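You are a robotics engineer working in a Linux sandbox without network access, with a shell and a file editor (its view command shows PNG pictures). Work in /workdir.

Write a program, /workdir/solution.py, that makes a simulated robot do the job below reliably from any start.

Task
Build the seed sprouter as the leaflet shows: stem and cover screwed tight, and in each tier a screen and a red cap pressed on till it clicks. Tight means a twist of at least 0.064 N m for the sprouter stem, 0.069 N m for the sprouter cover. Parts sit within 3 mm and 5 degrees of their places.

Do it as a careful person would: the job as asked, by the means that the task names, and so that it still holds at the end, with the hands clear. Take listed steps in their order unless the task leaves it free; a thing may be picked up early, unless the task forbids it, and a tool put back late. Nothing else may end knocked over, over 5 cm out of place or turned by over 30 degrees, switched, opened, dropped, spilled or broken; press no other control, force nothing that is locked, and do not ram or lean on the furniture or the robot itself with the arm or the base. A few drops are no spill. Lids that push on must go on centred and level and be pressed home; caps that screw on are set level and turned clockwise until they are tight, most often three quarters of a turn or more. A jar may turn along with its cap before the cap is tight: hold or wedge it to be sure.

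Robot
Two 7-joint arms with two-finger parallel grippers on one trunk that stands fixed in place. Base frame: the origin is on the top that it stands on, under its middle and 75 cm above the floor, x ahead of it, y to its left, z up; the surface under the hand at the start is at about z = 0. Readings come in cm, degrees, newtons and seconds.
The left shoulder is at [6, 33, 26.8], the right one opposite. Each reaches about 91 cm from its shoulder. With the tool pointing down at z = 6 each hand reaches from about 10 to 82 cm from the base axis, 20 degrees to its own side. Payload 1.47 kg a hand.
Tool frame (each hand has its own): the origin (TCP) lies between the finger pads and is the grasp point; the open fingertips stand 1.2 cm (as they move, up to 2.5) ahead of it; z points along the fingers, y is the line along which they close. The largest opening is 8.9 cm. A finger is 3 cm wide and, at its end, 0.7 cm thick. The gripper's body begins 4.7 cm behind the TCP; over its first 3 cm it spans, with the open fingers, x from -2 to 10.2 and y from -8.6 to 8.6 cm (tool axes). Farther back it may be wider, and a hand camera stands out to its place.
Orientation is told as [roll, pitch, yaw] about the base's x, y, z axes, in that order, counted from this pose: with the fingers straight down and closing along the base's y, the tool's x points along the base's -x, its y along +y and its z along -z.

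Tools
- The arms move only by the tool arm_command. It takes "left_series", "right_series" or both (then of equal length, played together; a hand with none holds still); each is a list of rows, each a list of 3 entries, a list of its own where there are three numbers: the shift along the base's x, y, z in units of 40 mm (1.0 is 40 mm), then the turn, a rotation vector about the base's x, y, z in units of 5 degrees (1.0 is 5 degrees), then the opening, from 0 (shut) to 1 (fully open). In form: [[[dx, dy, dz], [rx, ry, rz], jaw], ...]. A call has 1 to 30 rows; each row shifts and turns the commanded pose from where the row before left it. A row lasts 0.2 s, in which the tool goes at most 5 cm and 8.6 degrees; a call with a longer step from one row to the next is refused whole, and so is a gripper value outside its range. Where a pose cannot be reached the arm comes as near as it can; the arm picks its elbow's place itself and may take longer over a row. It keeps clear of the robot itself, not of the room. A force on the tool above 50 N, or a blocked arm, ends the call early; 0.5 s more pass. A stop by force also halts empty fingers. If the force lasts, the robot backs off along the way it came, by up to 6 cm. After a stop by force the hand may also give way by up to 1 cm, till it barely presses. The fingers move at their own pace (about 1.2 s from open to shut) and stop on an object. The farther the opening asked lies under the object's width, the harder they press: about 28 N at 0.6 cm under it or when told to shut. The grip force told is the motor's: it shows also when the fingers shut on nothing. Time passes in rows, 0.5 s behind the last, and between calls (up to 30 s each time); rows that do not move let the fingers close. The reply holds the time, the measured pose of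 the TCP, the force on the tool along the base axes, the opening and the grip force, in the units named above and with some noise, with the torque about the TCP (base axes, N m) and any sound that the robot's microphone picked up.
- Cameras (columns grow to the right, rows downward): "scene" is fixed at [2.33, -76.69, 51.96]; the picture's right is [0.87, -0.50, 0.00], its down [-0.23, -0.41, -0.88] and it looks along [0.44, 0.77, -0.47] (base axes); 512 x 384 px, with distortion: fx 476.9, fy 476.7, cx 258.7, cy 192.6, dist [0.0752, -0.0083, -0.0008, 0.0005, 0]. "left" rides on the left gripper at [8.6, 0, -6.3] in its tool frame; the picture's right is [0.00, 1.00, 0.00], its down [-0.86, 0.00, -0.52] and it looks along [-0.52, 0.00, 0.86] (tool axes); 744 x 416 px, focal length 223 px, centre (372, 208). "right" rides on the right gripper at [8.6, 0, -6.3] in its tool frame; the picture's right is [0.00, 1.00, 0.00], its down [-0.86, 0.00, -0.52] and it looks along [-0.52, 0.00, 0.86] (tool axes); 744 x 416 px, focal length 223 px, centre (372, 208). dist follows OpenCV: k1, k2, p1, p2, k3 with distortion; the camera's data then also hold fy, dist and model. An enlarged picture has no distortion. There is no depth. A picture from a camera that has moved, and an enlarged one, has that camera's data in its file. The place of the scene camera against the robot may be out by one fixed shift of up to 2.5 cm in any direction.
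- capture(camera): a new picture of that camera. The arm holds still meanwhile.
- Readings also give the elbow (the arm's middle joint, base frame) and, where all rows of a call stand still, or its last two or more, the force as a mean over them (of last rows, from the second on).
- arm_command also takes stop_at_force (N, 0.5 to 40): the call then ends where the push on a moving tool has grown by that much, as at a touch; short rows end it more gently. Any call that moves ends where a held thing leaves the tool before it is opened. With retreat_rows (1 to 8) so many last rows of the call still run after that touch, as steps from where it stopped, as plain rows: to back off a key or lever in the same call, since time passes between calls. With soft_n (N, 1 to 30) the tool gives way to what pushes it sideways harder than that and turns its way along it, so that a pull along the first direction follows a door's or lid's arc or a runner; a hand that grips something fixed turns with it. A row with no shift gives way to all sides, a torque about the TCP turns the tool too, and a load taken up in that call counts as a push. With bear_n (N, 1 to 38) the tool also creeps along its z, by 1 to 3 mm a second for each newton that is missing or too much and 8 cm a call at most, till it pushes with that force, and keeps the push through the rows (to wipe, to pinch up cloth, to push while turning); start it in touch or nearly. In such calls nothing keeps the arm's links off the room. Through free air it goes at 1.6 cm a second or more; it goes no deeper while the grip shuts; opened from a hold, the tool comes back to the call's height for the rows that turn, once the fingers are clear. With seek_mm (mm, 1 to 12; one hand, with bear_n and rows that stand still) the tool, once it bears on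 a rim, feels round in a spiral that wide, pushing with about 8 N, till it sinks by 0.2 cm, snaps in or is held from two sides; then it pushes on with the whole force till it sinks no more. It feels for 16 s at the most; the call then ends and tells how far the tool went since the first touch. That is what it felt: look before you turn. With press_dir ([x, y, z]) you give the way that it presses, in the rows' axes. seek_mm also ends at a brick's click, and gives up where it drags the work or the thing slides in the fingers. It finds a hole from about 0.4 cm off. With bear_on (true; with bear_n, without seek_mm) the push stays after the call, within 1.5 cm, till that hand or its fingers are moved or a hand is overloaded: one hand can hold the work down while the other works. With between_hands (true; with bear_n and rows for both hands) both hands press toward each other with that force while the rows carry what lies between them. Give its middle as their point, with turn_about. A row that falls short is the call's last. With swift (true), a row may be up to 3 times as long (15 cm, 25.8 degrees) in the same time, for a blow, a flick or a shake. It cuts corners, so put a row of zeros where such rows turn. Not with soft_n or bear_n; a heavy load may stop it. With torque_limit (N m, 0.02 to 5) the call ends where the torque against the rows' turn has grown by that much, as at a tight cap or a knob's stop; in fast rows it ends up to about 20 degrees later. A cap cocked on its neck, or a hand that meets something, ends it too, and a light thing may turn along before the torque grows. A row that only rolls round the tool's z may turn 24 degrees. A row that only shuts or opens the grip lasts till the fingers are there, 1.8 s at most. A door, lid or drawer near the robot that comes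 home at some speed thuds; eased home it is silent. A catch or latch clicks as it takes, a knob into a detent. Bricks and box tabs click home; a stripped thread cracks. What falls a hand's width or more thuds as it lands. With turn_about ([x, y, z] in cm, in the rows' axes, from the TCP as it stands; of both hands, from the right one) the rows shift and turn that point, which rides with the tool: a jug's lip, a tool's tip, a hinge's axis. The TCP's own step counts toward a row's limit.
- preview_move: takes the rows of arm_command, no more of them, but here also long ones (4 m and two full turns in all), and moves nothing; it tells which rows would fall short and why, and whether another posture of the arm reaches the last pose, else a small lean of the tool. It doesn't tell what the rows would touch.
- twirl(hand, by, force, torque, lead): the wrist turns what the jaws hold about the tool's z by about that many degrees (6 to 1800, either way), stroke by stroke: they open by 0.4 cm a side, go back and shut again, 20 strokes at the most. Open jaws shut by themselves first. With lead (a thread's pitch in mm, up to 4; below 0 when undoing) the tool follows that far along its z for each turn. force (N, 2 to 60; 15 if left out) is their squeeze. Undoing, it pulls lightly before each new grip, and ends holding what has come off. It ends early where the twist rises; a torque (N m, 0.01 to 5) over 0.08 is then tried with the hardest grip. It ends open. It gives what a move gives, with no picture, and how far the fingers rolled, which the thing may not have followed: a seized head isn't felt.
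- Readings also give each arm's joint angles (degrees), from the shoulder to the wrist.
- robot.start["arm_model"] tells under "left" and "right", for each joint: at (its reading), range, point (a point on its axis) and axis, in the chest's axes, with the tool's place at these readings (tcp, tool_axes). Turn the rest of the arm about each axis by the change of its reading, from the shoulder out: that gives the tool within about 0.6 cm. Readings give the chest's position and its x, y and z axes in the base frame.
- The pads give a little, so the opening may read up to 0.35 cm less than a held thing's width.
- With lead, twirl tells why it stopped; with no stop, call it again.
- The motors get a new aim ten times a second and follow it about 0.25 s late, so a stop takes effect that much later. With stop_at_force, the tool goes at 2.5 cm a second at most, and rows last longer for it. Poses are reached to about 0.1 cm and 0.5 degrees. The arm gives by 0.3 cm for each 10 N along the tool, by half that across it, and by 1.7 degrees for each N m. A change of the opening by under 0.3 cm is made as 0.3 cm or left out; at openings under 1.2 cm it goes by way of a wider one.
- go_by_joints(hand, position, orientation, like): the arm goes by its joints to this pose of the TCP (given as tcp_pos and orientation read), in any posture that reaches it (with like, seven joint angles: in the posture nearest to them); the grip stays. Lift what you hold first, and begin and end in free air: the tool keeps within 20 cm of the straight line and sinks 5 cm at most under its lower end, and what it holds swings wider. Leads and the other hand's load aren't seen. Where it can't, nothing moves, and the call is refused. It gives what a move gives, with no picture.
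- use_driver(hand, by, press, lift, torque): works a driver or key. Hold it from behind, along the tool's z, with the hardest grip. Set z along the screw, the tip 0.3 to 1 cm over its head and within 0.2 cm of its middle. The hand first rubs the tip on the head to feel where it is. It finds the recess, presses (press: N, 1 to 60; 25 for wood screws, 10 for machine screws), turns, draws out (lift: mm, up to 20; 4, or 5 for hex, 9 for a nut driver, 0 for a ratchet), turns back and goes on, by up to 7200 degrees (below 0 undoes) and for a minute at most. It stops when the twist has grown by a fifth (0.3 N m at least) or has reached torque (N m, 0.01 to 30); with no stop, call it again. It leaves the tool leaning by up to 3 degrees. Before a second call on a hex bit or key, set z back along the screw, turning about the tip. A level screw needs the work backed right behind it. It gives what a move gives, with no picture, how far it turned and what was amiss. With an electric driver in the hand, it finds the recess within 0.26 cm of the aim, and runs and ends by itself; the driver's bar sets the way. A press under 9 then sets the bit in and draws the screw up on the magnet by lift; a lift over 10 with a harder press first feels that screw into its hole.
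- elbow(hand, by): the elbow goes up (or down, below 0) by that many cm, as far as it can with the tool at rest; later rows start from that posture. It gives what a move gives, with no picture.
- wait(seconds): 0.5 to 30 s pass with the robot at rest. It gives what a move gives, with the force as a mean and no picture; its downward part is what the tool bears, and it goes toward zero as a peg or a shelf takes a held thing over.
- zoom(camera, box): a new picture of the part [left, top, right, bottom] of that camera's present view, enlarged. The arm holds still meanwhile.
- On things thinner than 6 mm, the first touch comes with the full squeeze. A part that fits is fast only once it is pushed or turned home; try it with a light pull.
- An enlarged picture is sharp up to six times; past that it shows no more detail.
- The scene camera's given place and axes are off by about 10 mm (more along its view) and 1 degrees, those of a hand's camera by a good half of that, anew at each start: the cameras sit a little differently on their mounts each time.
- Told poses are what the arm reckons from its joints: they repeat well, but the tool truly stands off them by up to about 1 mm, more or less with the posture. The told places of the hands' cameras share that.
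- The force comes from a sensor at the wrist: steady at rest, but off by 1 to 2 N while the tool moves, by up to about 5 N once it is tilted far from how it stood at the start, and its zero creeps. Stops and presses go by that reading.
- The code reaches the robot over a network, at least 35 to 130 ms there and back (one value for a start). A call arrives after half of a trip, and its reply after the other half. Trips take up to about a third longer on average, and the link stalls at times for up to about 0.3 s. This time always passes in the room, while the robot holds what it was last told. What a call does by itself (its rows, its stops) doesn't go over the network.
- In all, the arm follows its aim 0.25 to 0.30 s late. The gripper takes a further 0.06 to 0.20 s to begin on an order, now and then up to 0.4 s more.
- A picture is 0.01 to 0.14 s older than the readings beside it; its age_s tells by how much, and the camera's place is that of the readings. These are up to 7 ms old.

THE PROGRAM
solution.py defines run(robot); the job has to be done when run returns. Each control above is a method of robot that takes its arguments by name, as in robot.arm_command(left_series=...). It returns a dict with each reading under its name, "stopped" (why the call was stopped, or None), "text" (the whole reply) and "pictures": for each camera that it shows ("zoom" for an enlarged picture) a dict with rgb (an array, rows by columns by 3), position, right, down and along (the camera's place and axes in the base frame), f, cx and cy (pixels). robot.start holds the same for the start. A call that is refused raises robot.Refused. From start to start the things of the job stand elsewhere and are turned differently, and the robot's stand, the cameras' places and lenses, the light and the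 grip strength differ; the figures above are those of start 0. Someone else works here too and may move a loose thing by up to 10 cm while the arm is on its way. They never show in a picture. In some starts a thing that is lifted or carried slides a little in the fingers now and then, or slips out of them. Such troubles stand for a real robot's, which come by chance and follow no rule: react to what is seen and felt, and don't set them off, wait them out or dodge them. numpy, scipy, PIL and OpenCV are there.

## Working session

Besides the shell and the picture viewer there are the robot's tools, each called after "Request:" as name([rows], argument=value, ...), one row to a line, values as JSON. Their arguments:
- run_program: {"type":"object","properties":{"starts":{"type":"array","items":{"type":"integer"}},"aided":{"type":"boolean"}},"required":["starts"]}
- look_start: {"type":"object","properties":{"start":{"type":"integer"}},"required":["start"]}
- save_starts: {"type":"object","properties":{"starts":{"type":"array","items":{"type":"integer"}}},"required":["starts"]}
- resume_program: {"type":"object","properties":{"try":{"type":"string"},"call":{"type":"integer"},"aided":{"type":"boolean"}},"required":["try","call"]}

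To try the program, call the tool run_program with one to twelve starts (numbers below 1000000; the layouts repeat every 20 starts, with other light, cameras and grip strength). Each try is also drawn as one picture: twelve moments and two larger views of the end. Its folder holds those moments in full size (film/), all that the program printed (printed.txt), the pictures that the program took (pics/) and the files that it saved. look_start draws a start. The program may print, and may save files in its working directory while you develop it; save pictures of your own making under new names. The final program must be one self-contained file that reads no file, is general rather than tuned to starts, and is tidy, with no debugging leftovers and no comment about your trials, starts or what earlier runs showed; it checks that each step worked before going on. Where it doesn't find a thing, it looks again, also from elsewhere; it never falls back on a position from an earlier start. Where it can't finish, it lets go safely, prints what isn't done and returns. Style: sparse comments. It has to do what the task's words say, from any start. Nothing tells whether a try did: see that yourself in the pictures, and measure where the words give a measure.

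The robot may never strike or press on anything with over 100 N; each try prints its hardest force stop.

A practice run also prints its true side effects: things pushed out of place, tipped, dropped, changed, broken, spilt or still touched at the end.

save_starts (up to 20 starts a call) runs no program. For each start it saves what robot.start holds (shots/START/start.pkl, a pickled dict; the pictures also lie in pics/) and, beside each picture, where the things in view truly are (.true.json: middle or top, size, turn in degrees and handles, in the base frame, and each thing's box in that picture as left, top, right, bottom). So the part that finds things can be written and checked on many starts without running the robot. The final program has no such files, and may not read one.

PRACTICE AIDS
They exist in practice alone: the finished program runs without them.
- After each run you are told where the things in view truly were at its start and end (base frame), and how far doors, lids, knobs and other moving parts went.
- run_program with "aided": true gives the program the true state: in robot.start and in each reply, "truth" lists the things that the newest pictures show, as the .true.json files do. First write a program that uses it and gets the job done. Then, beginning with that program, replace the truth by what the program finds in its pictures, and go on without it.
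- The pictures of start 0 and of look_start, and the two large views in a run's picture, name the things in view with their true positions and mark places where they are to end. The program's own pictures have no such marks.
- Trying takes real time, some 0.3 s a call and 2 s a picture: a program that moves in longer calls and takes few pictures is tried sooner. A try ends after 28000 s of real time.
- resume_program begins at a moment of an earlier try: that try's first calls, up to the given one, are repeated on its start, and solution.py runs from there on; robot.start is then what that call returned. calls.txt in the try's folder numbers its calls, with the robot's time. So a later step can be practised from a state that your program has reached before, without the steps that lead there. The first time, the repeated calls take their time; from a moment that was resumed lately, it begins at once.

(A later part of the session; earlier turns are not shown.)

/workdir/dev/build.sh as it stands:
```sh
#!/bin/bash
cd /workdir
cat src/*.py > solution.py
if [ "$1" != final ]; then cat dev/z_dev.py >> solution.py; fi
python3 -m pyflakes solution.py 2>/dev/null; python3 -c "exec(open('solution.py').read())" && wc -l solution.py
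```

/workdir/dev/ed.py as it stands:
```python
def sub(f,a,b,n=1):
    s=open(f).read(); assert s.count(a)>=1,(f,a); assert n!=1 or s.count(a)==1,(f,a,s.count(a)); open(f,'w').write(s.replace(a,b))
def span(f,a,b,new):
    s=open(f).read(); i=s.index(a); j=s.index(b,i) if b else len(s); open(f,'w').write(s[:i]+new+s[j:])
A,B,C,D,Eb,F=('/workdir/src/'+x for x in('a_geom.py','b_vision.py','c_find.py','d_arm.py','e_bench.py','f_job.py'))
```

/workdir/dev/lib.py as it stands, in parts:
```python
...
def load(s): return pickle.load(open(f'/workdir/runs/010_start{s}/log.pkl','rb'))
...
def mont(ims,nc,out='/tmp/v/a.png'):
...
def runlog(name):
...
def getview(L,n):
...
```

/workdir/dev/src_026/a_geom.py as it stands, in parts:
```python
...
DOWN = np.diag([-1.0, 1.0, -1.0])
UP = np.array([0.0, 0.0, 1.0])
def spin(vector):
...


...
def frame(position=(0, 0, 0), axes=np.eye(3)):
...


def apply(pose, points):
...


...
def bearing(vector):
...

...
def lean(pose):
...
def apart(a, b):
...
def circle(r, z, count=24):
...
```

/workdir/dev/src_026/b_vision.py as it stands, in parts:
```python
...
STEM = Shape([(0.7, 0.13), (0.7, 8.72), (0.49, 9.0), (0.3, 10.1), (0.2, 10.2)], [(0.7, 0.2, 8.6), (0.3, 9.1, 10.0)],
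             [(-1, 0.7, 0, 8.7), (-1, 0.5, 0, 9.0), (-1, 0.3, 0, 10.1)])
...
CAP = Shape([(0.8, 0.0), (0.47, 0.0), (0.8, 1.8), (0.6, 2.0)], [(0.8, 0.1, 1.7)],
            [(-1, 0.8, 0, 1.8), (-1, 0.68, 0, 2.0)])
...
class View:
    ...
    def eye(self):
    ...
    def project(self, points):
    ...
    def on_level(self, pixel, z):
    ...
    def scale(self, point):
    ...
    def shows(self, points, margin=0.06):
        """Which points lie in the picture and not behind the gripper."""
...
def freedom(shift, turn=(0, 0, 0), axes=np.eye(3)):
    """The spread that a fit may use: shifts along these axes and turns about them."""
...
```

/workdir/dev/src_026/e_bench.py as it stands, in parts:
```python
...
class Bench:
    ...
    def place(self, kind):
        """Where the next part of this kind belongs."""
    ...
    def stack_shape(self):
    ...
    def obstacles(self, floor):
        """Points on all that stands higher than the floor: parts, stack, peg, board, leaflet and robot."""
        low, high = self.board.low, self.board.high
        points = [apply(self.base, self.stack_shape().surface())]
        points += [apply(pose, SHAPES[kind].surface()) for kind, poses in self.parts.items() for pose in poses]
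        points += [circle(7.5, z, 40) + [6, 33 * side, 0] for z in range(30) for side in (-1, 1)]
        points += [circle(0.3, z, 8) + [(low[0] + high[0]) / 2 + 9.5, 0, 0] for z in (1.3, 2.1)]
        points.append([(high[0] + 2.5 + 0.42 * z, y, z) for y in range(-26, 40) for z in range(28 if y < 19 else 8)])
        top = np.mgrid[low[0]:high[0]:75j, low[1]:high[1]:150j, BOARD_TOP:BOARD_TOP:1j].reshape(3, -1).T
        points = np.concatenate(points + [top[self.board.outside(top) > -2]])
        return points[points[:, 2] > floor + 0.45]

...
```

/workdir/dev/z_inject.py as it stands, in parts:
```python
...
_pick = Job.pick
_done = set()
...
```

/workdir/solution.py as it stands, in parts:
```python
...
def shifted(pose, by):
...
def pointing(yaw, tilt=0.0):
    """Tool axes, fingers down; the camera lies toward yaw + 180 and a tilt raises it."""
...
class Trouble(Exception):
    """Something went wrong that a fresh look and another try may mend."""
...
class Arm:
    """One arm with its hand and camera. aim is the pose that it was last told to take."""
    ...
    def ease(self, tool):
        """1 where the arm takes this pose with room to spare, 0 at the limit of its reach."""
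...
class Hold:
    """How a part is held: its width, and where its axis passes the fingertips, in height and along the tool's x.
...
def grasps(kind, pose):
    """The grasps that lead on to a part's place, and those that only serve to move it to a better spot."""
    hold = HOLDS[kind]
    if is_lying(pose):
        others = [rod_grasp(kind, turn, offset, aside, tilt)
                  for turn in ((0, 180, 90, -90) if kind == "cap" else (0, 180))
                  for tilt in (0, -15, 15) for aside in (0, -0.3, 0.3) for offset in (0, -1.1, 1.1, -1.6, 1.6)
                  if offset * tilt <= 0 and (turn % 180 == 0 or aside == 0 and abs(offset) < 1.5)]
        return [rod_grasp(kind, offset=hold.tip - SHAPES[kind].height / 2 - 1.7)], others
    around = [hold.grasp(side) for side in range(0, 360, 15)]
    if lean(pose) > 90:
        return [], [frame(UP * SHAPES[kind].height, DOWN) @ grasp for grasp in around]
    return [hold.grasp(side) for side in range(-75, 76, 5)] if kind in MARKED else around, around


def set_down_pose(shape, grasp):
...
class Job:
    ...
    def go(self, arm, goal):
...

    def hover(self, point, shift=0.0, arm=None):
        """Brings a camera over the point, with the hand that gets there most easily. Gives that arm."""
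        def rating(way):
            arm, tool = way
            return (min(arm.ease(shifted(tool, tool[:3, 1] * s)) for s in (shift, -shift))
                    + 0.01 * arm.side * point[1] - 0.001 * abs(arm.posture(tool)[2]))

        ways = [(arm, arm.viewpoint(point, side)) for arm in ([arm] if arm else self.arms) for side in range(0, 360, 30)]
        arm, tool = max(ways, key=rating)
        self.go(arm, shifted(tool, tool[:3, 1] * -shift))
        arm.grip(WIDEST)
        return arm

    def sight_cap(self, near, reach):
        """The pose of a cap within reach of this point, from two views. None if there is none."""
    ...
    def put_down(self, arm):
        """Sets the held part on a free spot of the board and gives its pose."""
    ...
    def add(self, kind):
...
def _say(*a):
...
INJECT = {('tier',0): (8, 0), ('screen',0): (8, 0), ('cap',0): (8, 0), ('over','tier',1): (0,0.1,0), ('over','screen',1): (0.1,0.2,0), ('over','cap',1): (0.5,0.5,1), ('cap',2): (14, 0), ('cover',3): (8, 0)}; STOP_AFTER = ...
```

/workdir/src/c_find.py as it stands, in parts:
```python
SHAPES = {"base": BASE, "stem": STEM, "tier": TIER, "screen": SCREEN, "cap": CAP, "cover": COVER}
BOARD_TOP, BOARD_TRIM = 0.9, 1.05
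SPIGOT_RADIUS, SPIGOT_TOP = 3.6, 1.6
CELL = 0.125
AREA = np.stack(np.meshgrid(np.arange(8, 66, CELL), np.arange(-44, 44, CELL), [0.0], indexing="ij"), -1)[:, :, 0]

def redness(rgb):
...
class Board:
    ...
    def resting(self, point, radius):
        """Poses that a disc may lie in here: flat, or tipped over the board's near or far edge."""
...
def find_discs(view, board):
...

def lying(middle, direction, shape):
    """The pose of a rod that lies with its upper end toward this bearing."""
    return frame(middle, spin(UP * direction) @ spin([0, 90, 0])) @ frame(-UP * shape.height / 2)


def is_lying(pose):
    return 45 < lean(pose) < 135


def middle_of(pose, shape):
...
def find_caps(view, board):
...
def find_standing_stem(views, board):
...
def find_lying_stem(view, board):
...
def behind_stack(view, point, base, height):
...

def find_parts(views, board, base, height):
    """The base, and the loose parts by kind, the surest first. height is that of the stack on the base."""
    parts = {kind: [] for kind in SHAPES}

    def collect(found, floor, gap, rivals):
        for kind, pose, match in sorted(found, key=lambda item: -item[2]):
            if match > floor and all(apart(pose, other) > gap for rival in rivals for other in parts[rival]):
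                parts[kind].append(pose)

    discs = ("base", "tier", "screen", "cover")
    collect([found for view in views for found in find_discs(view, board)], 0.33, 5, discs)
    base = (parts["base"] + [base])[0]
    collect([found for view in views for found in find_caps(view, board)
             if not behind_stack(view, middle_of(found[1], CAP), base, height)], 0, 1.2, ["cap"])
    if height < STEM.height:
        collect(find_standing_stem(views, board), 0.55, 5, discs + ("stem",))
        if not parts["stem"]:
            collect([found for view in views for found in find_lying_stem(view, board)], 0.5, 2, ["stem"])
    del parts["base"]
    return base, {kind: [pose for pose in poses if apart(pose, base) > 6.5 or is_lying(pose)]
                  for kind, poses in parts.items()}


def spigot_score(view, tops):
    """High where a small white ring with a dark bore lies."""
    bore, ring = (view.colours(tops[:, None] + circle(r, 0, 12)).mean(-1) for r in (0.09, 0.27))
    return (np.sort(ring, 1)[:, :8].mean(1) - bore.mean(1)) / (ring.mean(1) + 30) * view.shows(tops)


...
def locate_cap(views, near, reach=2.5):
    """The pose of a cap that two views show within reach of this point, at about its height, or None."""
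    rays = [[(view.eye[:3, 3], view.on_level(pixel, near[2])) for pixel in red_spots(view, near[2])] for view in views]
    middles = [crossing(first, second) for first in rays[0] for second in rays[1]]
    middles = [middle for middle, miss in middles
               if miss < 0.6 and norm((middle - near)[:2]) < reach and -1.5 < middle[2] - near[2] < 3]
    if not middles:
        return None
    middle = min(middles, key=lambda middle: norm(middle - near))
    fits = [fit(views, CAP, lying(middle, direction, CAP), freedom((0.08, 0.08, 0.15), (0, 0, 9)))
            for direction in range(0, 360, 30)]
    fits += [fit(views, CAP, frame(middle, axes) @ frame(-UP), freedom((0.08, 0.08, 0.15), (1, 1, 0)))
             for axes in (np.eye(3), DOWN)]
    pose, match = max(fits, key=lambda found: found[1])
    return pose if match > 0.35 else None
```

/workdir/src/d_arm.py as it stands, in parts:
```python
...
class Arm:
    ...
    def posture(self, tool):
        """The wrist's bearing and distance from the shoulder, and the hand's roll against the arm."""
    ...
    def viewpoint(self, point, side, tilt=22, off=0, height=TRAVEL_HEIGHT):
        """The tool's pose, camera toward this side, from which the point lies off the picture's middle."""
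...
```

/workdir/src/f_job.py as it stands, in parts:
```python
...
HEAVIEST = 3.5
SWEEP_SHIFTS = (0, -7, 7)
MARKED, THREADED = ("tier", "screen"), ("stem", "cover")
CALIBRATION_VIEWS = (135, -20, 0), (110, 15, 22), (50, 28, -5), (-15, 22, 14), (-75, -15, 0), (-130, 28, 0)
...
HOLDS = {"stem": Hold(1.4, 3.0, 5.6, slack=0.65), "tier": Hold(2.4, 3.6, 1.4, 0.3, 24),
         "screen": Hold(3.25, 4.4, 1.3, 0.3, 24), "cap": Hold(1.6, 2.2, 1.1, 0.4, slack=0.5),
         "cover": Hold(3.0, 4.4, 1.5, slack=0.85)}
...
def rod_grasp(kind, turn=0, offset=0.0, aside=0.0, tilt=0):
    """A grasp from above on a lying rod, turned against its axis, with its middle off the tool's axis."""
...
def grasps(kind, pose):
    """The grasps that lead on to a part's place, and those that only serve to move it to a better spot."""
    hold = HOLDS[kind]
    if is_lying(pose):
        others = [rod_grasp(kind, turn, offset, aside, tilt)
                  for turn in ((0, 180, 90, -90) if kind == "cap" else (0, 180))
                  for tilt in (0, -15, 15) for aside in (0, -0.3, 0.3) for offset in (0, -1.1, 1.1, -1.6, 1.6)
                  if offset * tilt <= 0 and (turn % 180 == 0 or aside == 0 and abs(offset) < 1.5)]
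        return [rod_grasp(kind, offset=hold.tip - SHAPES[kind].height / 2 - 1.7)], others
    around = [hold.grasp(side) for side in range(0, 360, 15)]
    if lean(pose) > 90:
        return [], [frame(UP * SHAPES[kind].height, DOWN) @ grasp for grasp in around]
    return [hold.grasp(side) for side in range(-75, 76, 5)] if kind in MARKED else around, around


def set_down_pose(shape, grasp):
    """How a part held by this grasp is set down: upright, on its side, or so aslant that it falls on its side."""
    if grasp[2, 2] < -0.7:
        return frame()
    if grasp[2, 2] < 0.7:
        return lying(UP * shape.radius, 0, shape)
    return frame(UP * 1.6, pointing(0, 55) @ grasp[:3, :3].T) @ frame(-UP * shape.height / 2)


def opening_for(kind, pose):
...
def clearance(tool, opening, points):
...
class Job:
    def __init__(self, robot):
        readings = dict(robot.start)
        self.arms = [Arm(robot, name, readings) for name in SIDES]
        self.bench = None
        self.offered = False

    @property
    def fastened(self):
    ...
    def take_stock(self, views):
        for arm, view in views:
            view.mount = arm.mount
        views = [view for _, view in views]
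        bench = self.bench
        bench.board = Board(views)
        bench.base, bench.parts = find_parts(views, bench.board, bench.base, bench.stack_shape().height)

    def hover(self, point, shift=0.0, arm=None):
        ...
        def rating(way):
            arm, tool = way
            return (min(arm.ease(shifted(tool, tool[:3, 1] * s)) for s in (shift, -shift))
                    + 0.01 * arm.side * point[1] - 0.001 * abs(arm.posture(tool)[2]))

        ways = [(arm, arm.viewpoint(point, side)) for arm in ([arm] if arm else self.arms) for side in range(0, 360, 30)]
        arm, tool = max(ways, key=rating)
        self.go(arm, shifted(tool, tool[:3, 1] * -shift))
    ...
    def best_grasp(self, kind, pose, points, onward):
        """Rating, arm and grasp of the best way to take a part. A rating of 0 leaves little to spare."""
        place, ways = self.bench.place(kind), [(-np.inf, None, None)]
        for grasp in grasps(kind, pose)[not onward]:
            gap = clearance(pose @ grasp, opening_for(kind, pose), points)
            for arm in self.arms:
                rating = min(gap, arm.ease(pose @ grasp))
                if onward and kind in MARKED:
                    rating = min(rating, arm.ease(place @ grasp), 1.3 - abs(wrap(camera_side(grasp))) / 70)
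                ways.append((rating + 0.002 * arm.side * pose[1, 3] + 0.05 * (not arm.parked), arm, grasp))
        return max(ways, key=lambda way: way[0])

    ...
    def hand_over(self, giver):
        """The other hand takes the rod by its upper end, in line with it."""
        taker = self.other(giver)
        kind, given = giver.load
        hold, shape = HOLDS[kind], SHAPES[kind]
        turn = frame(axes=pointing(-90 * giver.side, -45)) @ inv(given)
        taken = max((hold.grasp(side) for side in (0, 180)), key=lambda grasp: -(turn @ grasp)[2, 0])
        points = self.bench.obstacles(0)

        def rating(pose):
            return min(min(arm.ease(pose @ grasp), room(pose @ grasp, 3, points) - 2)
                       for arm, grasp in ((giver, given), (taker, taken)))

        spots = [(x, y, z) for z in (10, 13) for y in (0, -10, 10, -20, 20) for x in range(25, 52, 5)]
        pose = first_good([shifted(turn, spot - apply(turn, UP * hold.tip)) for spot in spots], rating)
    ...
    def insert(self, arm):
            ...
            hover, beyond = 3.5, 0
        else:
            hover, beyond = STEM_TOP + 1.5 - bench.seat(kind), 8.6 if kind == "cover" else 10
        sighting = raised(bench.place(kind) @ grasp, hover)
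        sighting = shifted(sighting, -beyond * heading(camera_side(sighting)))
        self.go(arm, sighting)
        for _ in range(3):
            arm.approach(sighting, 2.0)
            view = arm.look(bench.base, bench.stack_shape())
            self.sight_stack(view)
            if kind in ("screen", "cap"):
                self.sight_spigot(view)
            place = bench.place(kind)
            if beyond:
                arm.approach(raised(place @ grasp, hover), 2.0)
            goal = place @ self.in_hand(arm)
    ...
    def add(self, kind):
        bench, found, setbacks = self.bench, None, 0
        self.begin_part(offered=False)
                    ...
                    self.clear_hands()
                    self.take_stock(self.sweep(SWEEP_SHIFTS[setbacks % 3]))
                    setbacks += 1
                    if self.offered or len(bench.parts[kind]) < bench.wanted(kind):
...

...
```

```bash
cd /workdir; python3 - <<'E'
exec(open('dev/ed.py').read())
span(C,'def find_parts','def spigot_score','''def find_stack(views, shape, known, others):
    """Where the stack stands: where it stood, unless its shape fits clearly better at another of these poses."""
    def rating(base):
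        matches = [fit([view], shape, base, freedom((0.3, 0.3, 0.1), (0.3, 0.3, 0)))[1]
                   for view in views if view.shows(apply(base, circle(4, 3))).mean() > 0.9]
        return np.mean(matches or 0) + 0.05 * (base is known)

    others = [base for base in others if apart(base, known) > 0.7][:3]
    return max([known] + others, key=rating) if others else known


def find_parts(views, board, base, stack):
    """The base with the stack's shape on it, and the loose parts by kind, the surest first."""
    parts = {kind: [] for kind in SHAPES}

    def collect(found, floor, gap, rivals):
        for kind, pose, match in sorted(found, key=lambda item: -item[2]):
            if match > floor and all(apart(pose, other) > gap for rival in rivals for other in parts[rival]):
                parts[kind].append(pose)

    discs = [found for view in views for found in find_discs(view, board)]
    collect([found for found in discs if found[0] == "base"], 0.33, 1, ["base"])
    base = find_stack(views, stack, base, [board.resting(pose[:3, 3], 0)[0] for pose in parts["base"]])
    parts["base"] = [base]
    collect([found for found in discs if found[0] != "base"], 0.33, 5, DISCS)
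    collect([found for view in views for found in find_caps(view, board)
             if not behind_stack(view, middle_of(found[1], CAP), base, stack.height)], 0, 1.2, ["cap"])
    if stack.height < STEM.height:
        collect(find_standing_stem(views, board), 0.55, 5, DISCS + ["stem"])
        if not parts["stem"]:
            collect([found for view in views for found in find_lying_stem(view, board)], 0.5, 2, ["stem"])
    del parts["base"]
    return base, {kind: [pose for pose in poses if apart(pose, base) > 6.5 or is_lying(pose)]
                  for kind, poses in parts.items()}


''')
sub(C,'BOARD_TOP, BOARD_TRIM =','DISCS = ["base", "tier", "screen", "cover"]\nBOARD_TOP, BOARD_TRIM =')
sub(C,'''def lying(middle, direction, shape):
    """The pose of a rod that lies with its upper end toward this bearing."""
    return frame(middle, spin(UP * direction) @ spin([0, 90, 0])) @ frame(-UP * shape.height / 2)
''','''def lying(middle, direction, shape, angle=90):
    """The pose of a rod that is tipped by this angle, with its upper end toward this bearing."""
    return frame(middle, spin(UP * direction) @ spin([0, angle, 0])) @ frame(-UP * shape.height / 2)
''')
sub(C,'return 45 < lean(pose) < 135','return 30 < lean(pose) < 150')
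span(C,'    fits = [fit(views, CAP, lying(middle, direction','    return pose if match','''    spread = freedom((0.08, 0.08, 0.15), (0, 0, 9))
    fits = [fit(views, CAP, lying(middle, direction, CAP), spread) for direction in range(0, 360, 30)]
    fits += [fit(views, CAP, lying(middle, 0, CAP, angle), freedom((0.08, 0.08, 0.15), (1, 1, 0))) for angle in (0, 180)]
    if max(match for _, match in fits) < 0.6:
        fits += [fit(views, CAP, lying(middle, direction, CAP, ON_CHAMFER), spread) for direction in range(0, 360, 30)]
    pose, match = max(fits, key=lambda found: found[1])
''')
sub(C,'CELL = 0.125\n','ON_CHAMFER = 135\nCELL = 0.125\n')
sub(F,'bench.base, bench.stack_shape().height)','bench.base, bench.stack_shape())')
sub(F,'''        return [rod_grasp(kind, offset=hold.tip - SHAPES[kind].height / 2 - 1.7)], others
''','''        if lean(pose) > 120:
            flat = lying(middle_of(pose, shape) - 0.3 * UP, bearing(pose[:3, 2]), shape)
            return [], [inv(pose) @ flat @ grasp for grasp in others]
        return [rod_grasp(kind, offset=hold.tip - shape.height / 2 - 1.7)], others
''')
sub(F,'''    hold = HOLDS[kind]
    if is_lying(pose):
''','''    hold, shape = HOLDS[kind], SHAPES[kind]
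    if is_lying(pose):
''')
sub(F,'[frame(UP * SHAPES[kind].height, DOWN) @ grasp for grasp in around]','[frame(UP * shape.height, DOWN) @ grasp for grasp in around]')
sub(F,'grasp[2, 2] < -0.7','grasp[2, 2] < -0.4'); sub(F,'grasp[2, 2] < 0.7','grasp[2, 2] < 0.4')
sub(F,'''            gap = clearance(pose @ grasp, opening_for(kind, pose), points)
''','''            gap = min(clearance(pose @ grasp, width, points) for width in (opening_for(kind, pose), HOLDS[kind].width))
''')
sub(Eb,'''        points += [circle(7.5,''','''        if self.stack.count("tier") > self.level:
            points += [apply(self.place("cap"), circle(0.3, z, 8)) for z in (0.5, 1.0)]
        points += [circle(7.5,''')
sub(Eb,'parts, stack, peg, board, leaflet and robot.','parts, stack, spigot, robot, peg, leaflet and board.')
sub(F,'SWEEP_SHIFTS = (0, -7, 7)\n','SWEEP_SHIFTS, HOVER_ROLLS = (0, -7, 7), (0, 90, -90)\n')
sub(F,'''        self.offered = False

    @property''','''        self.offered, self.setbacks = False, 0

    @property''')
sub(F,'''                    + 0.01 * arm.side * point[1] - 0.001 * abs(arm.posture(tool)[2]))

        ways = [(arm, arm.viewpoint(point, side)) for arm in ([arm] if arm else self.arms) for side in range(0, 360, 30)]
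''','''                    + 0.01 * arm.side * point[1] - 0.001 * abs(arm.posture(tool)[2] - HOVER_ROLLS[self.setbacks % 3]))

        arms = [arm] if arm else self.arms
        ways = [(arm, arm.viewpoint(point, side)) for arm in arms for side in range(0, 360, 30)]
''')
sub(F,'bench, found, setbacks = self.bench, None, 0','bench, found, self.setbacks = self.bench, None, 0')
sub(F,'''SWEEP_SHIFTS[setbacks % 3]))
                    setbacks += 1''','''SWEEP_SHIFTS[self.setbacks % 3]))
                    self.setbacks += 1''')
E
dev/build.sh; awk 'length>120{print FILENAME": "FNR": "length}' src/*.py
cat > dev/caps.py <<'E'
exec(open('/workdir/dev/lib.py').read())
_f=fit; rec=[]
def fit(*a):
    r=_f(*a); rec.append((round(lean(r[0])),r[1])); return r
for pat in sys.argv[1:]:
  for d in sorted(glob.glob(f'/workdir/runs/{pat}/log.pkl')):
    name=d.split('/')[-2]; L=pickle.load(open(d,'rb'))
    ns=[n for n,l in enumerate(L['views']) if 'sight_cap' in l['who']]
    for k in range(0,len(ns)-1,2):
        vs=[getview(L,n) for n in ns[k:k+2]]
        mid=vs[0].on_level(vs[0].size/2,1.2)
        ts=[t for t in vs[1].truth if t['name']=='siphon cap']
        if not ts: continue
        t=min(ts,key=lambda t:norm(vs[1].project(np.array(t['centre']))-vs[1].size/2))
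        rec.clear(); p=locate_cap(vs,np.array(t['centre'],float))
        best={}
        for l,m in rec: l=round(l/45)*45; best[l]=round(max(best.get(l,0),m),2)
        print(name,ns[k],t['centre'],t['tilt'],best,None if p is None else (middle_of(p,CAP)-t['centre']).round(2))
E
time python3 dev/caps.py '028*' '026*'
```

```text
1570 solution.py
src/c_find.py: 284: 121
028_start43 48 [39.6, -9.3, 1.7] 90 {90: 0.63, 0: 0.24, 180: 0.25} [-0.03 -0.01  0.02]
028_start43 55 [33.6, -9.2, 1.7] 89 {90: 0.55, 0: 0.35, 180: 0.34, 135: 0.39} [ 0.07 -0.01 -0.05]
028_start43 58 [40.1, -12.8, 1.7] 89 {90: 0.61, 0: 0.3, 180: 0.29} [-0.04 -0.02 -0.21]
028_start43 94 [21.9, -11.7, 0.8] 90 {90: 0.63, 0: 0.21, 180: 0.26} [-0.02 -0.04  0.1 ]
028_start43 105 [31.6, -0.1, 5.5] 0 {} None
028_start43 108 [46.1, 9.5, 2.3] 89 {90: 0.69, 0: 0.36, 180: 0.35} [ 0.03  0.02 -0.01]
028_start43 117 [31.6, -0.1, 5.5] 0 {90: 0.43, 0: 0.54, 180: 0.44, 135: 0.43} [-0.   -0.15  0.74]
028_start43 119 [46.1, 9.5, 2.3] 89 {90: 0.67, 0: 0.36, 180: 0.36} [ 0.01  0.02 -0.11]
028_start43 128 [31.6, -0.1, 5.5] 0 {90: 0.44, 0: 0.54, 180: 0.46, 135: 0.43} [-0.02 -0.13  0.73]
028_start43 130 [46.1, 9.5, 2.3] 89 {90: 0.65, 0: 0.36, 180: 0.35} [ 0.02  0.02 -0.02]
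028_start43 139 [31.6, -0.1, 5.5] 0 {90: 0.45, 0: 0.79, 180: 0.42} [-0.01  0.    0.06]
028_start43 141 [46.1, 9.5, 2.3] 89 {90: 0.67, 0: 0.36, 180: 0.37} [-0.    0.03 -0.1 ]
028_start43 150 [31.6, -0.1, 5.5] 0 {90: 0.43, 0: 0.8, 180: 0.44} [-0.03  0.01  0.05]
028_start43 152 [46.1, 9.5, 2.3] 89 {90: 0.66, 0: 0.35, 180: 0.35} [-0.01  0.01 -0.08]
028_start43 161 [31.6, -0.1, 5.5] 0 {90: 0.45, 0: 0.77, 180: 0.45} [-0.02  0.02 -0.  ]
028_start43 163 [46.1, 9.5, 2.3] 89 {90: 0.69, 0: 0.36, 180: 0.35} [ 0.02 -0.01  0.05]
028_start48 48 [20.7, -5.0, 1.7] 88 {90: 0.61, 0: 0.24, 180: 0.25} [-0.04 -0.07 -0.06]
028_start48 55 [23.8, -15.3, 1.7] 90 {90: 0.63, 0: 0.24, 180: 0.23} [-0.03 -0.11  0.05]
028_start48 86 [14.9, -8.5, 0.8] 89 {90: 0.65, 0: 0.33, 180: 0.32} [-0.04 -0.03 -0.06]
028_start48 97 [26.5, 0.0, 5.5] 0 {90: 0.67, 0: 0.33, 180: 0.31} [1.66 1.76 2.73]
028_start48 100 [35.2, 12.8, 1.7] 89 {90: 0.63, 0: 0.3, 180: 0.31} [0.01 0.07 0.04]
028_start52 48 [22.2, -1.2, 0.8] 90 {90: 0.59, 0: 0.35, 180: 0.36, 135: 0.41} [ 0.07  0.1  -0.03]
028_start52 55 [38.7, -15.1, 1.7] 90 {90: 0.75, 0: 0.35, 180: 0.3} [ 0.1   0.03 -0.05]
028_start52 86 [25.4, -26.0, 1.7] 90 {90: 0.69, 0: 0.3, 180: 0.31} [ 0.02  0.05 -0.05]
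028_start52 97 [33.4, 1.6, 8.3] 90 {90: 0.61, 0: 0.34, 180: 0.32} [-0.01  0.04 -0.24]
028_start52 100 [40.2, 12.9, 1.7] 89 {90: 0.68, 0: 0.29, 180: 0.28} [0.01 0.02 0.06]
028_start52 120 [18.1, -25.3, 1.1] 135 {90: 0.36, 0: 0.33, 180: 0.27, 135: 0.65} [ 0.13  0.06 -0.1 ]
028_start52 127 [18.1, -25.3, 1.1] 135 {} None
028_start52 133 [18.1, -25.3, 1.1] 135 {} None
028_start52 139 [18.1, -25.3, 1.1] 135 {90: 0.37, 0: 0.35, 180: 0.3, 135: 0.71} [ 0.15  0.09 -0.16]
028_start52 146 [18.1, -25.3, 1.1] 135 {} None
028_start52 152 [18.1, -25.3, 1.1] 135 {} None
028_start52 158 [18.1, -25.3, 1.1] 135 {} None
026_start27 36 [44.6, -0.2, 1.7] 90 {90: 0.7, 0: 0.26, 180: 0.26} [ 0.   -0.08 -0.03]
026_start27 39 [46.1, 9.6, 1.7] 90 {90: 0.7, 0: 0.29, 180: 0.28} [ 0.1  -0.04  0.03]
026_start27 59 [26.2, 0.6, 1.7] 90 {90: 0.72, 0: 0.36, 180: 0.3} [ 0.05 -0.18  0.18]
026_start27 62 [40.0, 12.8, 1.7] 90 {90: 0.76, 0: 0.33, 180: 0.31} [ 0.11 -0.1  -0.06]
026_start27 82 [28.0, -17.8, 1.7] 90 {90: 0.68, 0: 0.32, 180: 0.28} [ 0.04 -0.02 -0.07]
026_start31 36 [23.0, -3.4, 0.8] 90 {90: 0.61, 0: 0.29, 180: 0.32} [ 0.01  0.02 -0.13]
026_start31 43 [37.5, -15.1, 1.7] 89 {90: 0.68, 0: 0.27, 180: 0.26} [-0.02 -0.03  0.01]
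026_start31 63 [26.4, -12.1, 1.7] 90 {90: 0.68, 0: 0.41, 180: 0.38} [ 0.06  0.05 -0.02]
026_start31 83 [20.1, 4.5, 0.8] 90 {90: 0.69, 0: 0.26, 180: 0.3} [ 0.04 -0.05 -0.03]
026_start31 86 [30.9, -12.8, 1.7] 90 {90: 0.74, 0: 0.31, 180: 0.32} [ 0.01 -0.02 -0.02]
026_start38 36 [39.8, -11.2, 1.7] 90 {90: 0.7, 0: 0.27, 180: 0.24} [-0.08  0.   -0.12]
026_start38 56 [26.4, -14.8, 1.7] 90 {90: 0.67, 0: 0.25, 180: 0.25} [-0.11  0.   -0.09]
026_start38 59 [30.9, -15.9, 1.7] 90 {90: 0.64, 0: 0.29, 180: 0.29} [-0.02  0.09 -0.08]
026_start38 79 [23.6, -29.9, 0.8] 90 {90: 0.64, 0: 0.3, 180: 0.21} [-0.08  0.13 -0.07]
026_start38 82 [30.9, -28.7, 1.7] 90 {90: 0.72, 0: 0.32, 180: 0.34} [ 0.05  0.13 -0.03]
real	1m2.182s
user	1m57.322s
sys	0m0.634s
```

```bash
cd /workdir; python3 - <<'E'
exec(open('dev/lib.py').read())
M=runlog('028_start52')
ims=[]
for n in (127,128,120,121):
    v=getview(M,n); c=np.array([18.1,-25.3,1.1])
    mask=cv2.morphologyEx((redness(v.smooth)>.33).astype(np.uint8),cv2.MORPH_CLOSE,np.ones((3,3)))
    _,_,st,mid=cv2.connectedComponentsWithStats(mask)
    print(n,v.size,[(round(a/v.scale(c)**2,2),m.round()) for a,m in zip(st[1:,4],mid[1:]) if a>20],v.project(c),v.eye[:3,3])
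    im=v.rgb.astype(np.uint8)[...,::-1].copy(); ims.append(cv2.resize(np.vstack([im,np.dstack([mask*255]*3)]),None,fx=.45,fy=.45))
mont(ims,4)
E
```

```text
127 [744 416] [(np.float64(3.08), array([377., 215.]))] [380.555 212.073] [ 16.332 -32.482  31.236]
128 [744 416] [] [380.203 211.749] [ 11.332 -23.784  31.196]
120 [744 416] [(np.float64(3.07), array([379., 217.]))] [381.736 215.325] [ 16.272 -32.543  31.226]
121 [744 416] [(np.float64(3.25), array([378., 215.]))] [381.523 209.883] [ 11.223 -23.853  31.226]
```

View /tmp/v/a.png

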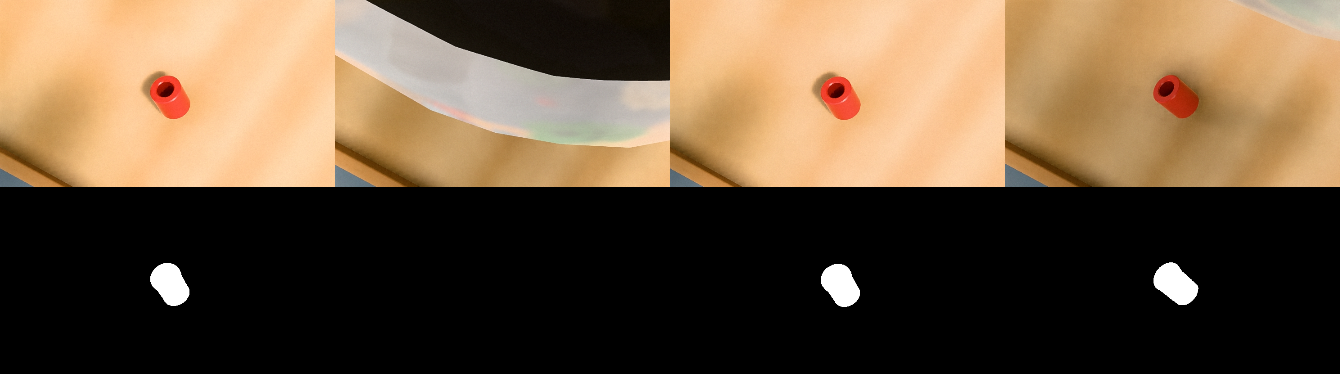

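```bash
cd /workdir; python3 - <<'E'
exec(open('dev/ed.py').read())
span(F,'    def hover(self','        self.go(arm, shifted(tool, tool[:3, 1] * -shift))','''    def hover(self, point, shift=0.0, arm=None):
        """Brings a camera over the point, after a setback from another side. Gives the arm used."""
        roll, tilt = OUTLOOKS[self.setbacks % len(OUTLOOKS)]

        def rating(way):
            arm, tool = way
            return (min(arm.ease(shifted(tool, tool[:3, 1] * s)) for s in (shift, -shift))
                    + 0.01 * arm.side * point[1] - 0.001 * abs(arm.posture(tool)[2] - roll)
                    - 0.015 * abs(180 - lean(tool) - tilt))

        arms, tilts = [arm] if arm else self.arms, (22, 0) if point[2] < 3 else (22,)
        arm, tool = max([(arm, arm.viewpoint(point, side, tilt))
                         for arm in arms for side in range(0, 360, 30) for tilt in tilts], key=rating)
''')
sub(F,'SWEEP_SHIFTS, HOVER_ROLLS = (0, -7, 7), (0, 90, -90)\n','SWEEP_SHIFTS = 0, -7, 7\nOUTLOOKS = (0, 22), (90, 22), (-90, 0), (-90, 22), (0, 0)\n')
sub(C,'''    fits += [fit(views, CAP, lying(middle, 0, CAP, angle), freedom((0.08, 0.08, 0.15), (1, 1, 0))) for angle in (0, 180)]
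''','''    fits += [fit(views, CAP, lying(middle, 0, CAP, angle), freedom((0.08, 0.08, 0.15), (1, 1, 0)))
             for angle in (0, 180)]
''')
E
dev/build.sh; cat dev/plan.py | head -30
python3 - <<'E'
exec(open('/workdir/solution.py').read().split('# ---- development')[0])
import pickle,glob
class R: pass
r=R(); r.start=pickle.load(open(sorted(glob.glob('/workdir/shots/*/start.pkl'))[0],'rb'))
j=Job(r)
got=[]
j.go=lambda arm,goal: got.append((arm,goal))
Arm.grip=lambda *a:0
for sb in (0,):
  j.setbacks=sb
  for x in (14,18,24,32,45,58):
    row=[]
    for y in (-38,-30,-24,-15,-5,5,20,33):
        j.hover(np.array([x,y,1.]),5); arm,t=got[-1]
        e=min(arm.ease(t),arm.ease(shifted(t,t[:3,1]*10)))
        row.append(f"{arm.name[0]}{180-lean(t):3.0f}{arm.posture(t)[2]:5.0f} {e:5.2f}")
    print(x,' | '.join(row))
E
```

```text
1575 solution.py
import glob,pickle,time,json,sys
exec(''.join(open(f).read() for f in sorted(glob.glob('/workdir/src/*.py'))))
np.set_printoptions(precision=1,suppress=True)
N={"sprouter base":'base',"sprouter stem":'stem',"sprouter tier":'tier',"seed screen":'screen',"siphon cap":'cap',"sprouter cover":'cover'}
class R: pass
def world(s):
    things=[]
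    for f in glob.glob(f'/workdir/shots/{s}/pics/*.true.json'):
        for t in json.load(open(f))['things']:
            if not any(t['name']==u['name'] and norm(np.subtract(t['centre'],u['centre']))<1 for u in things): things.append(t)
    bx=[t for t in things if t['name']=='sprouter base'][0]['centre'][0]
    b=Board.__new__(Board); b.low=np.array([bx-10,-38.]); b.high=np.array([bx+20,38.])
    be=Bench(b,frame([bx,0,.9])); be.parts={k:[] for k in HOLDS}
    for t in things:
        k=N.get(t['name'])
        if k in HOLDS:
            c=np.array(t['centre'])
            be.parts[k].append(lying(c,t['yaw']+90,CAP) if k=='cap' else frame(c-UP*SHAPES[k].height/2,spin(UP*(t['yaw']-90))))
    return be
for s in range(20):
    r=R(); r.start=pickle.load(open(f'/workdir/shots/{s}/start.pkl','rb')); j=Job(r); j.bench=be=world(s); out=[]; t0=time.time()
    j.inspect=lambda k,p:p; j.hand_over=lambda a:a
    def pick(arm,kind,pose,grasp):
        opening=opening_for(kind,pose)
        t=pose@grasp; pts=be.obstacles(pose[2,3] if kind!='cap' else middle_of(pose,CAP)[2]-.8); arm.load=kind,grasp; arm.aim=t
        o=f"{kind[:2]}{arm.name[0].upper()} e{arm.ease(t):.1f} r{room(t,opening,pts):.1f}"
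        if kind in('tier','screen'): o+=f" p{arm.ease(be.place(kind)@grasp):.1f} s{wrap(camera_side(grasp)):.0f}"
        out.append(o)
    j.pick=pick; j.go=lambda *a:None
    for a in j.arms:
14 r  0  -15  0.59 | r  0  -12  0.38 | r  0  -24  0.83 | r  0  -34  1.00 | r  0  -41  1.00 | l  0   27  1.00 | l  0    6  1.00 | l  0  -17  0.37
18 r  0  -17  1.00 | r  0  -21  0.93 | r  0  -16  1.00 | r  0   -7  1.00 | r 22  -86  1.00 | l 22   85  1.00 | l  0  -19  1.00 | l  0  -14  1.00
24 r  0  -20  1.00 | r  0  -17  1.00 | r  0   -8  1.00 | r 22  -96  0.81 | r 22   -8  1.00 | l 22  -16  1.00 | l  0   -5  1.00 | l  0  -11  1.00
32 r 22  -99  1.00 | r 22  108  1.00 | r 22   92  1.00 | r 22  -19  1.00 | r 22    7  1.00 | l 22  -26  1.00 | l 22  -84  1.00 | l 22  115  1.00
45 r 22   -0  1.00 | r 22  -15  1.00 | r 22  -26  1.00 | r 22   -2  1.00 | r 22  -14  1.00 | l 22   -0  1.00 | l 22  -24  1.00 | l 22  -10  1.00
58 r 22   -0  1.00 | r 22  -11  1.00 | r 22  -18  1.00 | r 22    7  1.00 | r 22   -4  1.00 | l 22   -8  1.00 | l 22   11  1.00 | l 22   -7  1.00
```

```bash
cd /workdir; python3 - <<'E'
exec(open('/workdir/solution.py').read().split('# ---- development')[0])
for T in (0,180):
    g=rod_grasp('cap',T,0,0,-15); print(T, lean(frame(axes=pointing(0,60)@g[:3,:3].T)))
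p=lying(np.array([40,0,2.]),30,CAP,135)
on,ot=grasps('cap',p)
for g in ot[:1]+ot[len(ot)//3:len(ot)//3+1]: print((p@g)[:3].round(2), g[2,2], lean(set_down_pose(CAP,g)))
p=lying(np.array([40,0,1.9]),30,CAP,180)
on,ot=grasps('cap',p); g=ot[0]; print((p@g)[:3].round(2), g[2,2], lean(set_down_pose(CAP,g)))
E
cat >> dev/z_inject.py <<'E'
_fetch = Job.fetch
def _ifetch(self, kind, pose):
    key = ('flip', kind, self.bench.level)
    if key in INJECT and key not in _done and is_lying(pose):
        _done.add(key)
        global set_down_pose
        grasp = rod_grasp('cap', INJECT[key][0], 0, 0, -15)
        arm = max(self.arms, key=lambda a: a.ease(pose @ grasp))
        if arm.ease(pose @ grasp) > 0:
            _say('INJECT', key)
            _pick(self, arm, kind, pose, grasp)
            old = set_down_pose
            set_down_pose = lambda s, g: frame(UP * 1.2, pointing(0, INJECT[key][1]) @ g[:3, :3].T) @ frame(-UP)
            try: self.put_down(arm)
            finally: set_down_pose = old
            raise Trouble("injected flip")
    return _fetch(self, kind, pose)
Job.fetch = _ifetch
E
```

```text
0 164.99999999999997
180 14.999999999999998
[[-0.87 -0.5  -0.   40.  ]
 [-0.5   0.87  0.   -0.  ]
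 [ 0.    0.   -1.    3.6 ]] 0.7071067811865472 170.0
[[-0.84 -0.5  -0.22 39.22]
 [-0.48  0.87 -0.13 -0.45]
 [ 0.26  0.   -0.97  3.92]] 0.4999999999999995 174.99999999999997
[[ 0.87  0.5   0.   39.65]
 [ 0.5  -0.87  0.   -0.2 ]
 [ 0.   -0.   -1.    4.5 ]] 1.0 125.00000000000001
```

```bash
cd /workdir; python3 - <<'E'
exec(open('dev/ed.py').read())
sub(F,'((0, 180, 90, -90) if kind == "cap" else (0, 180))','((180, 0, 90, -90) if kind == "cap" else (180, 0))')
sub(F,'''    around = [hold.grasp(side) for side in range(0, 360, 15)]
    if lean(pose) > 90:
        return [], [frame(UP * shape.height, DOWN) @ grasp for grasp in around]
''','''    if lean(pose) > 90:
        hold = Hold(0, 0, hold.tip, tilt=-15)
        return [], [frame(UP * shape.height, DOWN) @ hold.grasp(side) for side in range(0, 360, 15)]
    around = [hold.grasp(side) for side in range(0, 360, 15)]
''')
E
dev/build.sh; python3 - <<'E'
exec(open('/workdir/solution.py').read().split('# ---- development')[0])
for a in (135,180):
    p=lying(np.array([40,0,1.9]),30,CAP,a)
    on,ot=grasps('cap',p); g=ot[0]; print((p@g)[:3].round(2), g[2,2], lean(set_down_pose(CAP,g)))
E
cat dev/z_inject.py >> solution.py; echo "INJECT = {('flip','cap',0): (0, 60), ('flip','cap',1): (0, 32), ('screen',1): (12, 0), ('over','cap',2): (0.5,0.5,1), ('cover',3): (8, 0), ('over','cover',3): (0.2,0.1,0)}; STOP_AFTER = 99" >> solution.py; python3 -c "exec(open('solution.py').read())"
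```

```text
1576 solution.py
[[ 0.87  0.5  -0.   40.  ]
 [ 0.5  -0.87  0.   -0.  ]
 [-0.   -0.   -1.    3.5 ]] 0.7071067811865472 79.99999999999999
[[ 0.84  0.5  -0.22 40.56]
 [ 0.48 -0.87 -0.13  0.32]
 [-0.26 -0.   -0.97  4.41]] 0.9659258262890682 110.0
```

Request:
run_program(starts=[43,48,52], aided=true)

```text
start 43: the program ran to its end; ended at 1257 s after 596 calls; force stops 0; side effects: none; picture: runs/029_start43/film.png
truly, at the start (base frame, cm): sprouter tier middle [49.0, 8.7, 2.4], turned 98.0 degrees; seed screen middle [49.6, -10.4, 2.0], turned 71.0 degrees; sprouter tier middle [47.7, 32.3, 2.4], turned -170.0 degrees; seed screen middle [49.5, -28.9, 2.0], turned -131.0 degrees; sprouter tier middle [23.7, 32.6, 2.2], turned -87.0 degrees; seed screen middle [33.0, -28.5, 2.0], turned -90.0 degrees; sprouter stem middle [49.5, 0.0, 6.0], turned -90.0 degrees; siphon cap middle [30.3, -18.9, 1.7], turned 124.0 degrees; siphon cap middle [21.9, -11.7, 0.8], turned -49.0 degrees; siphon cap middle [39.6, -9.4, 1.7], turned 134.0 degrees; sprouter cover middle [32.5, 15.5, 2.5], turned -90.0 degrees; sprouter work board middle [40.0, 0.0, 1.1], turned -90.0 degrees; sprouter base middle [35.0, 0.0, 3.0], turned -90.0 degrees; sprouter leaflet middle [67.5, -4.0, 13.3], turned -90.0 degrees; orange t-shirt middle [73.6, 29.3, 3.2], its own corners (two of the hem, then the upper outer ends) [[75.0, 21.1, 0.2], [73.2, 27.9, 0.2], [83.9, 33.9, 0.1], [66.1, 23.6, 0.1]], the middle of its top edge [76.1, 37.0, 0.6], 19% lying open
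truly, at the end (base frame, cm): sprouter tier middle [35.1, 0.0, 5.4], turned -88.0 degrees; seed screen middle [35.2, -0.1, 5.3], turned -88.0 degrees; sprouter tier middle [35.2, 0.0, 11.4], turned -90.0 degrees; seed screen middle [35.3, 0.0, 11.3], turned -90.0 degrees; sprouter tier middle [35.1, 0.0, 8.4], turned -90.0 degrees; seed screen middle [35.2, 0.0, 8.3], turned -90.0 degrees; sprouter stem middle [35.1, 0.0, 9.0], turned -131.0 degrees; siphon cap middle [31.5, 0.0, 8.5], turned -12.0 degrees; siphon cap middle [31.5, -0.2, 5.5], turned 2.0 degrees; siphon cap middle [32.7, 0.9, 11.3], turned -36.0 degrees; sprouter cover middle [32.5, 15.5, 2.5], turned -90.0 degrees
Looking again: go_by_joints was refused: it found no way there; nothing moved.
Looking again: injected slip.
Looking again: injected slip.
Looking again: no way to grasp the cap was found.
Looking again: no way to grasp the cap was found.
Looking again: no way to grasp the cap was found.
Looking again: no way to grasp the cap was found.
Looking again: no way to grasp the cap was found.
Looking again: no way to grasp the cap was found.
Stopped: the cap could not be fitted. Not fitted: cap, cover.
calls 596 pics 149 cpu 124 t 1257.1

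start 48: the program ran to its end; ended at 1329 s after 617 calls; force stops 0; side effects: none; picture: runs/029_start48/film.png
truly, at the start (base frame, cm): sprouter tier middle [42.5, 15.5, 2.4], turned -90.0 degrees; seed screen middle [39.0, -14.4, 2.0], turned 12.0 degrees; sprouter tier middle [45.0, 33.5, 2.4], turned -4.0 degrees; seed screen middle [40.1, -30.3, 2.0], turned -161.0 degrees; sprouter tier middle [22.5, 32.1, 2.4], turned 109.0 degrees; seed screen middle [21.3, -25.7, 2.0], turned 17.0 degrees; sprouter stem middle [44.5, 0.0, 6.0], turned -90.0 degrees; siphon cap middle [23.8, -15.4, 1.7], turned -113.0 degrees; siphon cap middle [20.7, -5.0, 1.7], turned -134.0 degrees; siphon cap middle [30.5, -26.8, 1.7], turned 90.0 degrees; sprouter cover middle [19.8, 14.1, 2.4], turned -86.0 degrees; sprouter base middle [30.0, 0.0, 3.0], turned -90.0 degrees; sprouter work board middle [35.0, 0.0, 1.1], turned -90.0 degrees; sprouter leaflet middle [62.5, -4.0, 13.3], turned -90.0 degrees
truly, at the end (base frame, cm): sprouter tier middle [30.1, 0.0, 5.4], turned -89.0 degrees; seed screen middle [30.2, 0.0, 5.3], turned -89.0 degrees; sprouter tier middle [30.2, 0.0, 11.4], turned -90.0 degrees; seed screen middle [30.2, 0.0, 11.3], turned -90.0 degrees; sprouter tier middle [30.1, 0.0, 8.4], turned -89.0 degrees; seed screen middle [30.2, 0.0, 8.3], turned -89.0 degrees; sprouter stem middle [30.1, 0.0, 9.0], turned -126.0 degrees; siphon cap middle [26.5, 0.0, 8.5], turned -22.0 degrees; siphon cap middle [26.5, 0.0, 5.5], turned 26.0 degrees; siphon cap middle [28.5, 2.0, 11.3], turned -40.0 degrees; sprouter cover middle [19.7, 14.1, 2.4], turned -86.0 degrees
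Looking again: injected flip.
Looking again: injected slip.
Looking again: injected flip.
Looking again: injected slip.
Looking again: no way to grasp the cap was found.
Looking again: no way to grasp the cap was found.
Looking again: no way to grasp the cap was found.
Looking again: no way to grasp the cap was found.
Looking again: no way to grasp the cap was found.
Looking again: no way to grasp the cap was found.
Stopped: the cap could not be fitted. Not fitted: cap, cover.
calls 617 pics 156 cpu 111 t 1328.5

start 52: the program ran to its end; ended at 1364 s after 630 calls; force stops 0; side effects: none; picture: runs/029_start52/film.png
truly, at the start (base frame, cm): sprouter tier middle [45.2, 17.4, 2.4], turned 86.0 degrees; seed screen middle [47.5, -15.0, 2.0], turned -90.0 degrees; sprouter tier middle [55.9, 32.5, 2.3], turned 77.0 degrees; seed screen middle [47.5, -28.5, 2.0], turned -90.0 degrees; sprouter tier middle [28.9, 33.1, 2.4], turned -23.0 degrees; seed screen middle [26.7, -16.2, 2.0], turned -83.0 degrees; sprouter stem middle [49.5, 0.0, 6.0], turned -90.0 degrees; siphon cap middle [25.4, -26.1, 1.7], turned 152.0 degrees; siphon cap middle [22.2, -1.2, 0.8], turned 103.0 degrees; siphon cap middle [38.7, -15.2, 1.7], turned 99.0 degrees; sprouter cover middle [22.7, 14.6, 2.2], turned 166.0 degrees; sprouter base middle [35.0, 0.0, 3.0], turned -90.0 degrees; sprouter work board middle [40.0, 0.0, 1.1], turned -90.0 degrees; orange t-shirt middle [73.6, 29.3, 3.2], its own corners (two of the hem, then the upper outer ends) [[75.0, 21.1, 0.2], [73.2, 27.9, 0.2], [83.9, 33.9, 0.1], [66.1, 23.6, 0.1]], the middle of its top edge [76.1, 37.0, 0.6], 19% lying open; sprouter leaflet middle [70.7, -4.2, 13.3], turned -93.0 degrees
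truly, at the end (base frame, cm): sprouter tier middle [35.2, -0.1, 5.4], turned -88.0 degrees; seed screen middle [35.3, 0.0, 8.3], turned -88.0 degrees; sprouter tier middle [35.2, -0.1, 11.4], turned -90.0 degrees; seed screen middle [35.2, -0.1, 11.3], turned -89.0 degrees; sprouter tier middle [35.2, -0.1, 8.4], turned -88.0 degrees; seed screen middle [35.3, -0.1, 5.3], turned -88.0 degrees; sprouter stem middle [35.2, -0.1, 9.0], turned -48.0 degrees; siphon cap middle [31.9, 2.5, 11.3], turned -16.0 degrees; siphon cap middle [31.6, -0.2, 5.5], turned -20.0 degrees; siphon cap middle [31.6, -0.2, 8.5], turned -42.0 degrees; sprouter cover middle [22.7, 14.6, 2.2], turned 165.0 degrees
Looking again: injected flip.
Looking again: injected slip.
Looking again: injected flip.
Looking again: injected slip.
Looking again: no way to grasp the cap was found.
Looking again: no way to grasp the cap was found.
Looking again: no way to grasp the cap was found.
Looking again: no way to grasp the cap was found.
Looking again: no way to grasp the cap was found.
Looking again: no way to grasp the cap was found.
Stopped: the cap could not be fitted. Not fitted: cap, cover.
calls 630 pics 159 cpu 147 t 1363.6
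```

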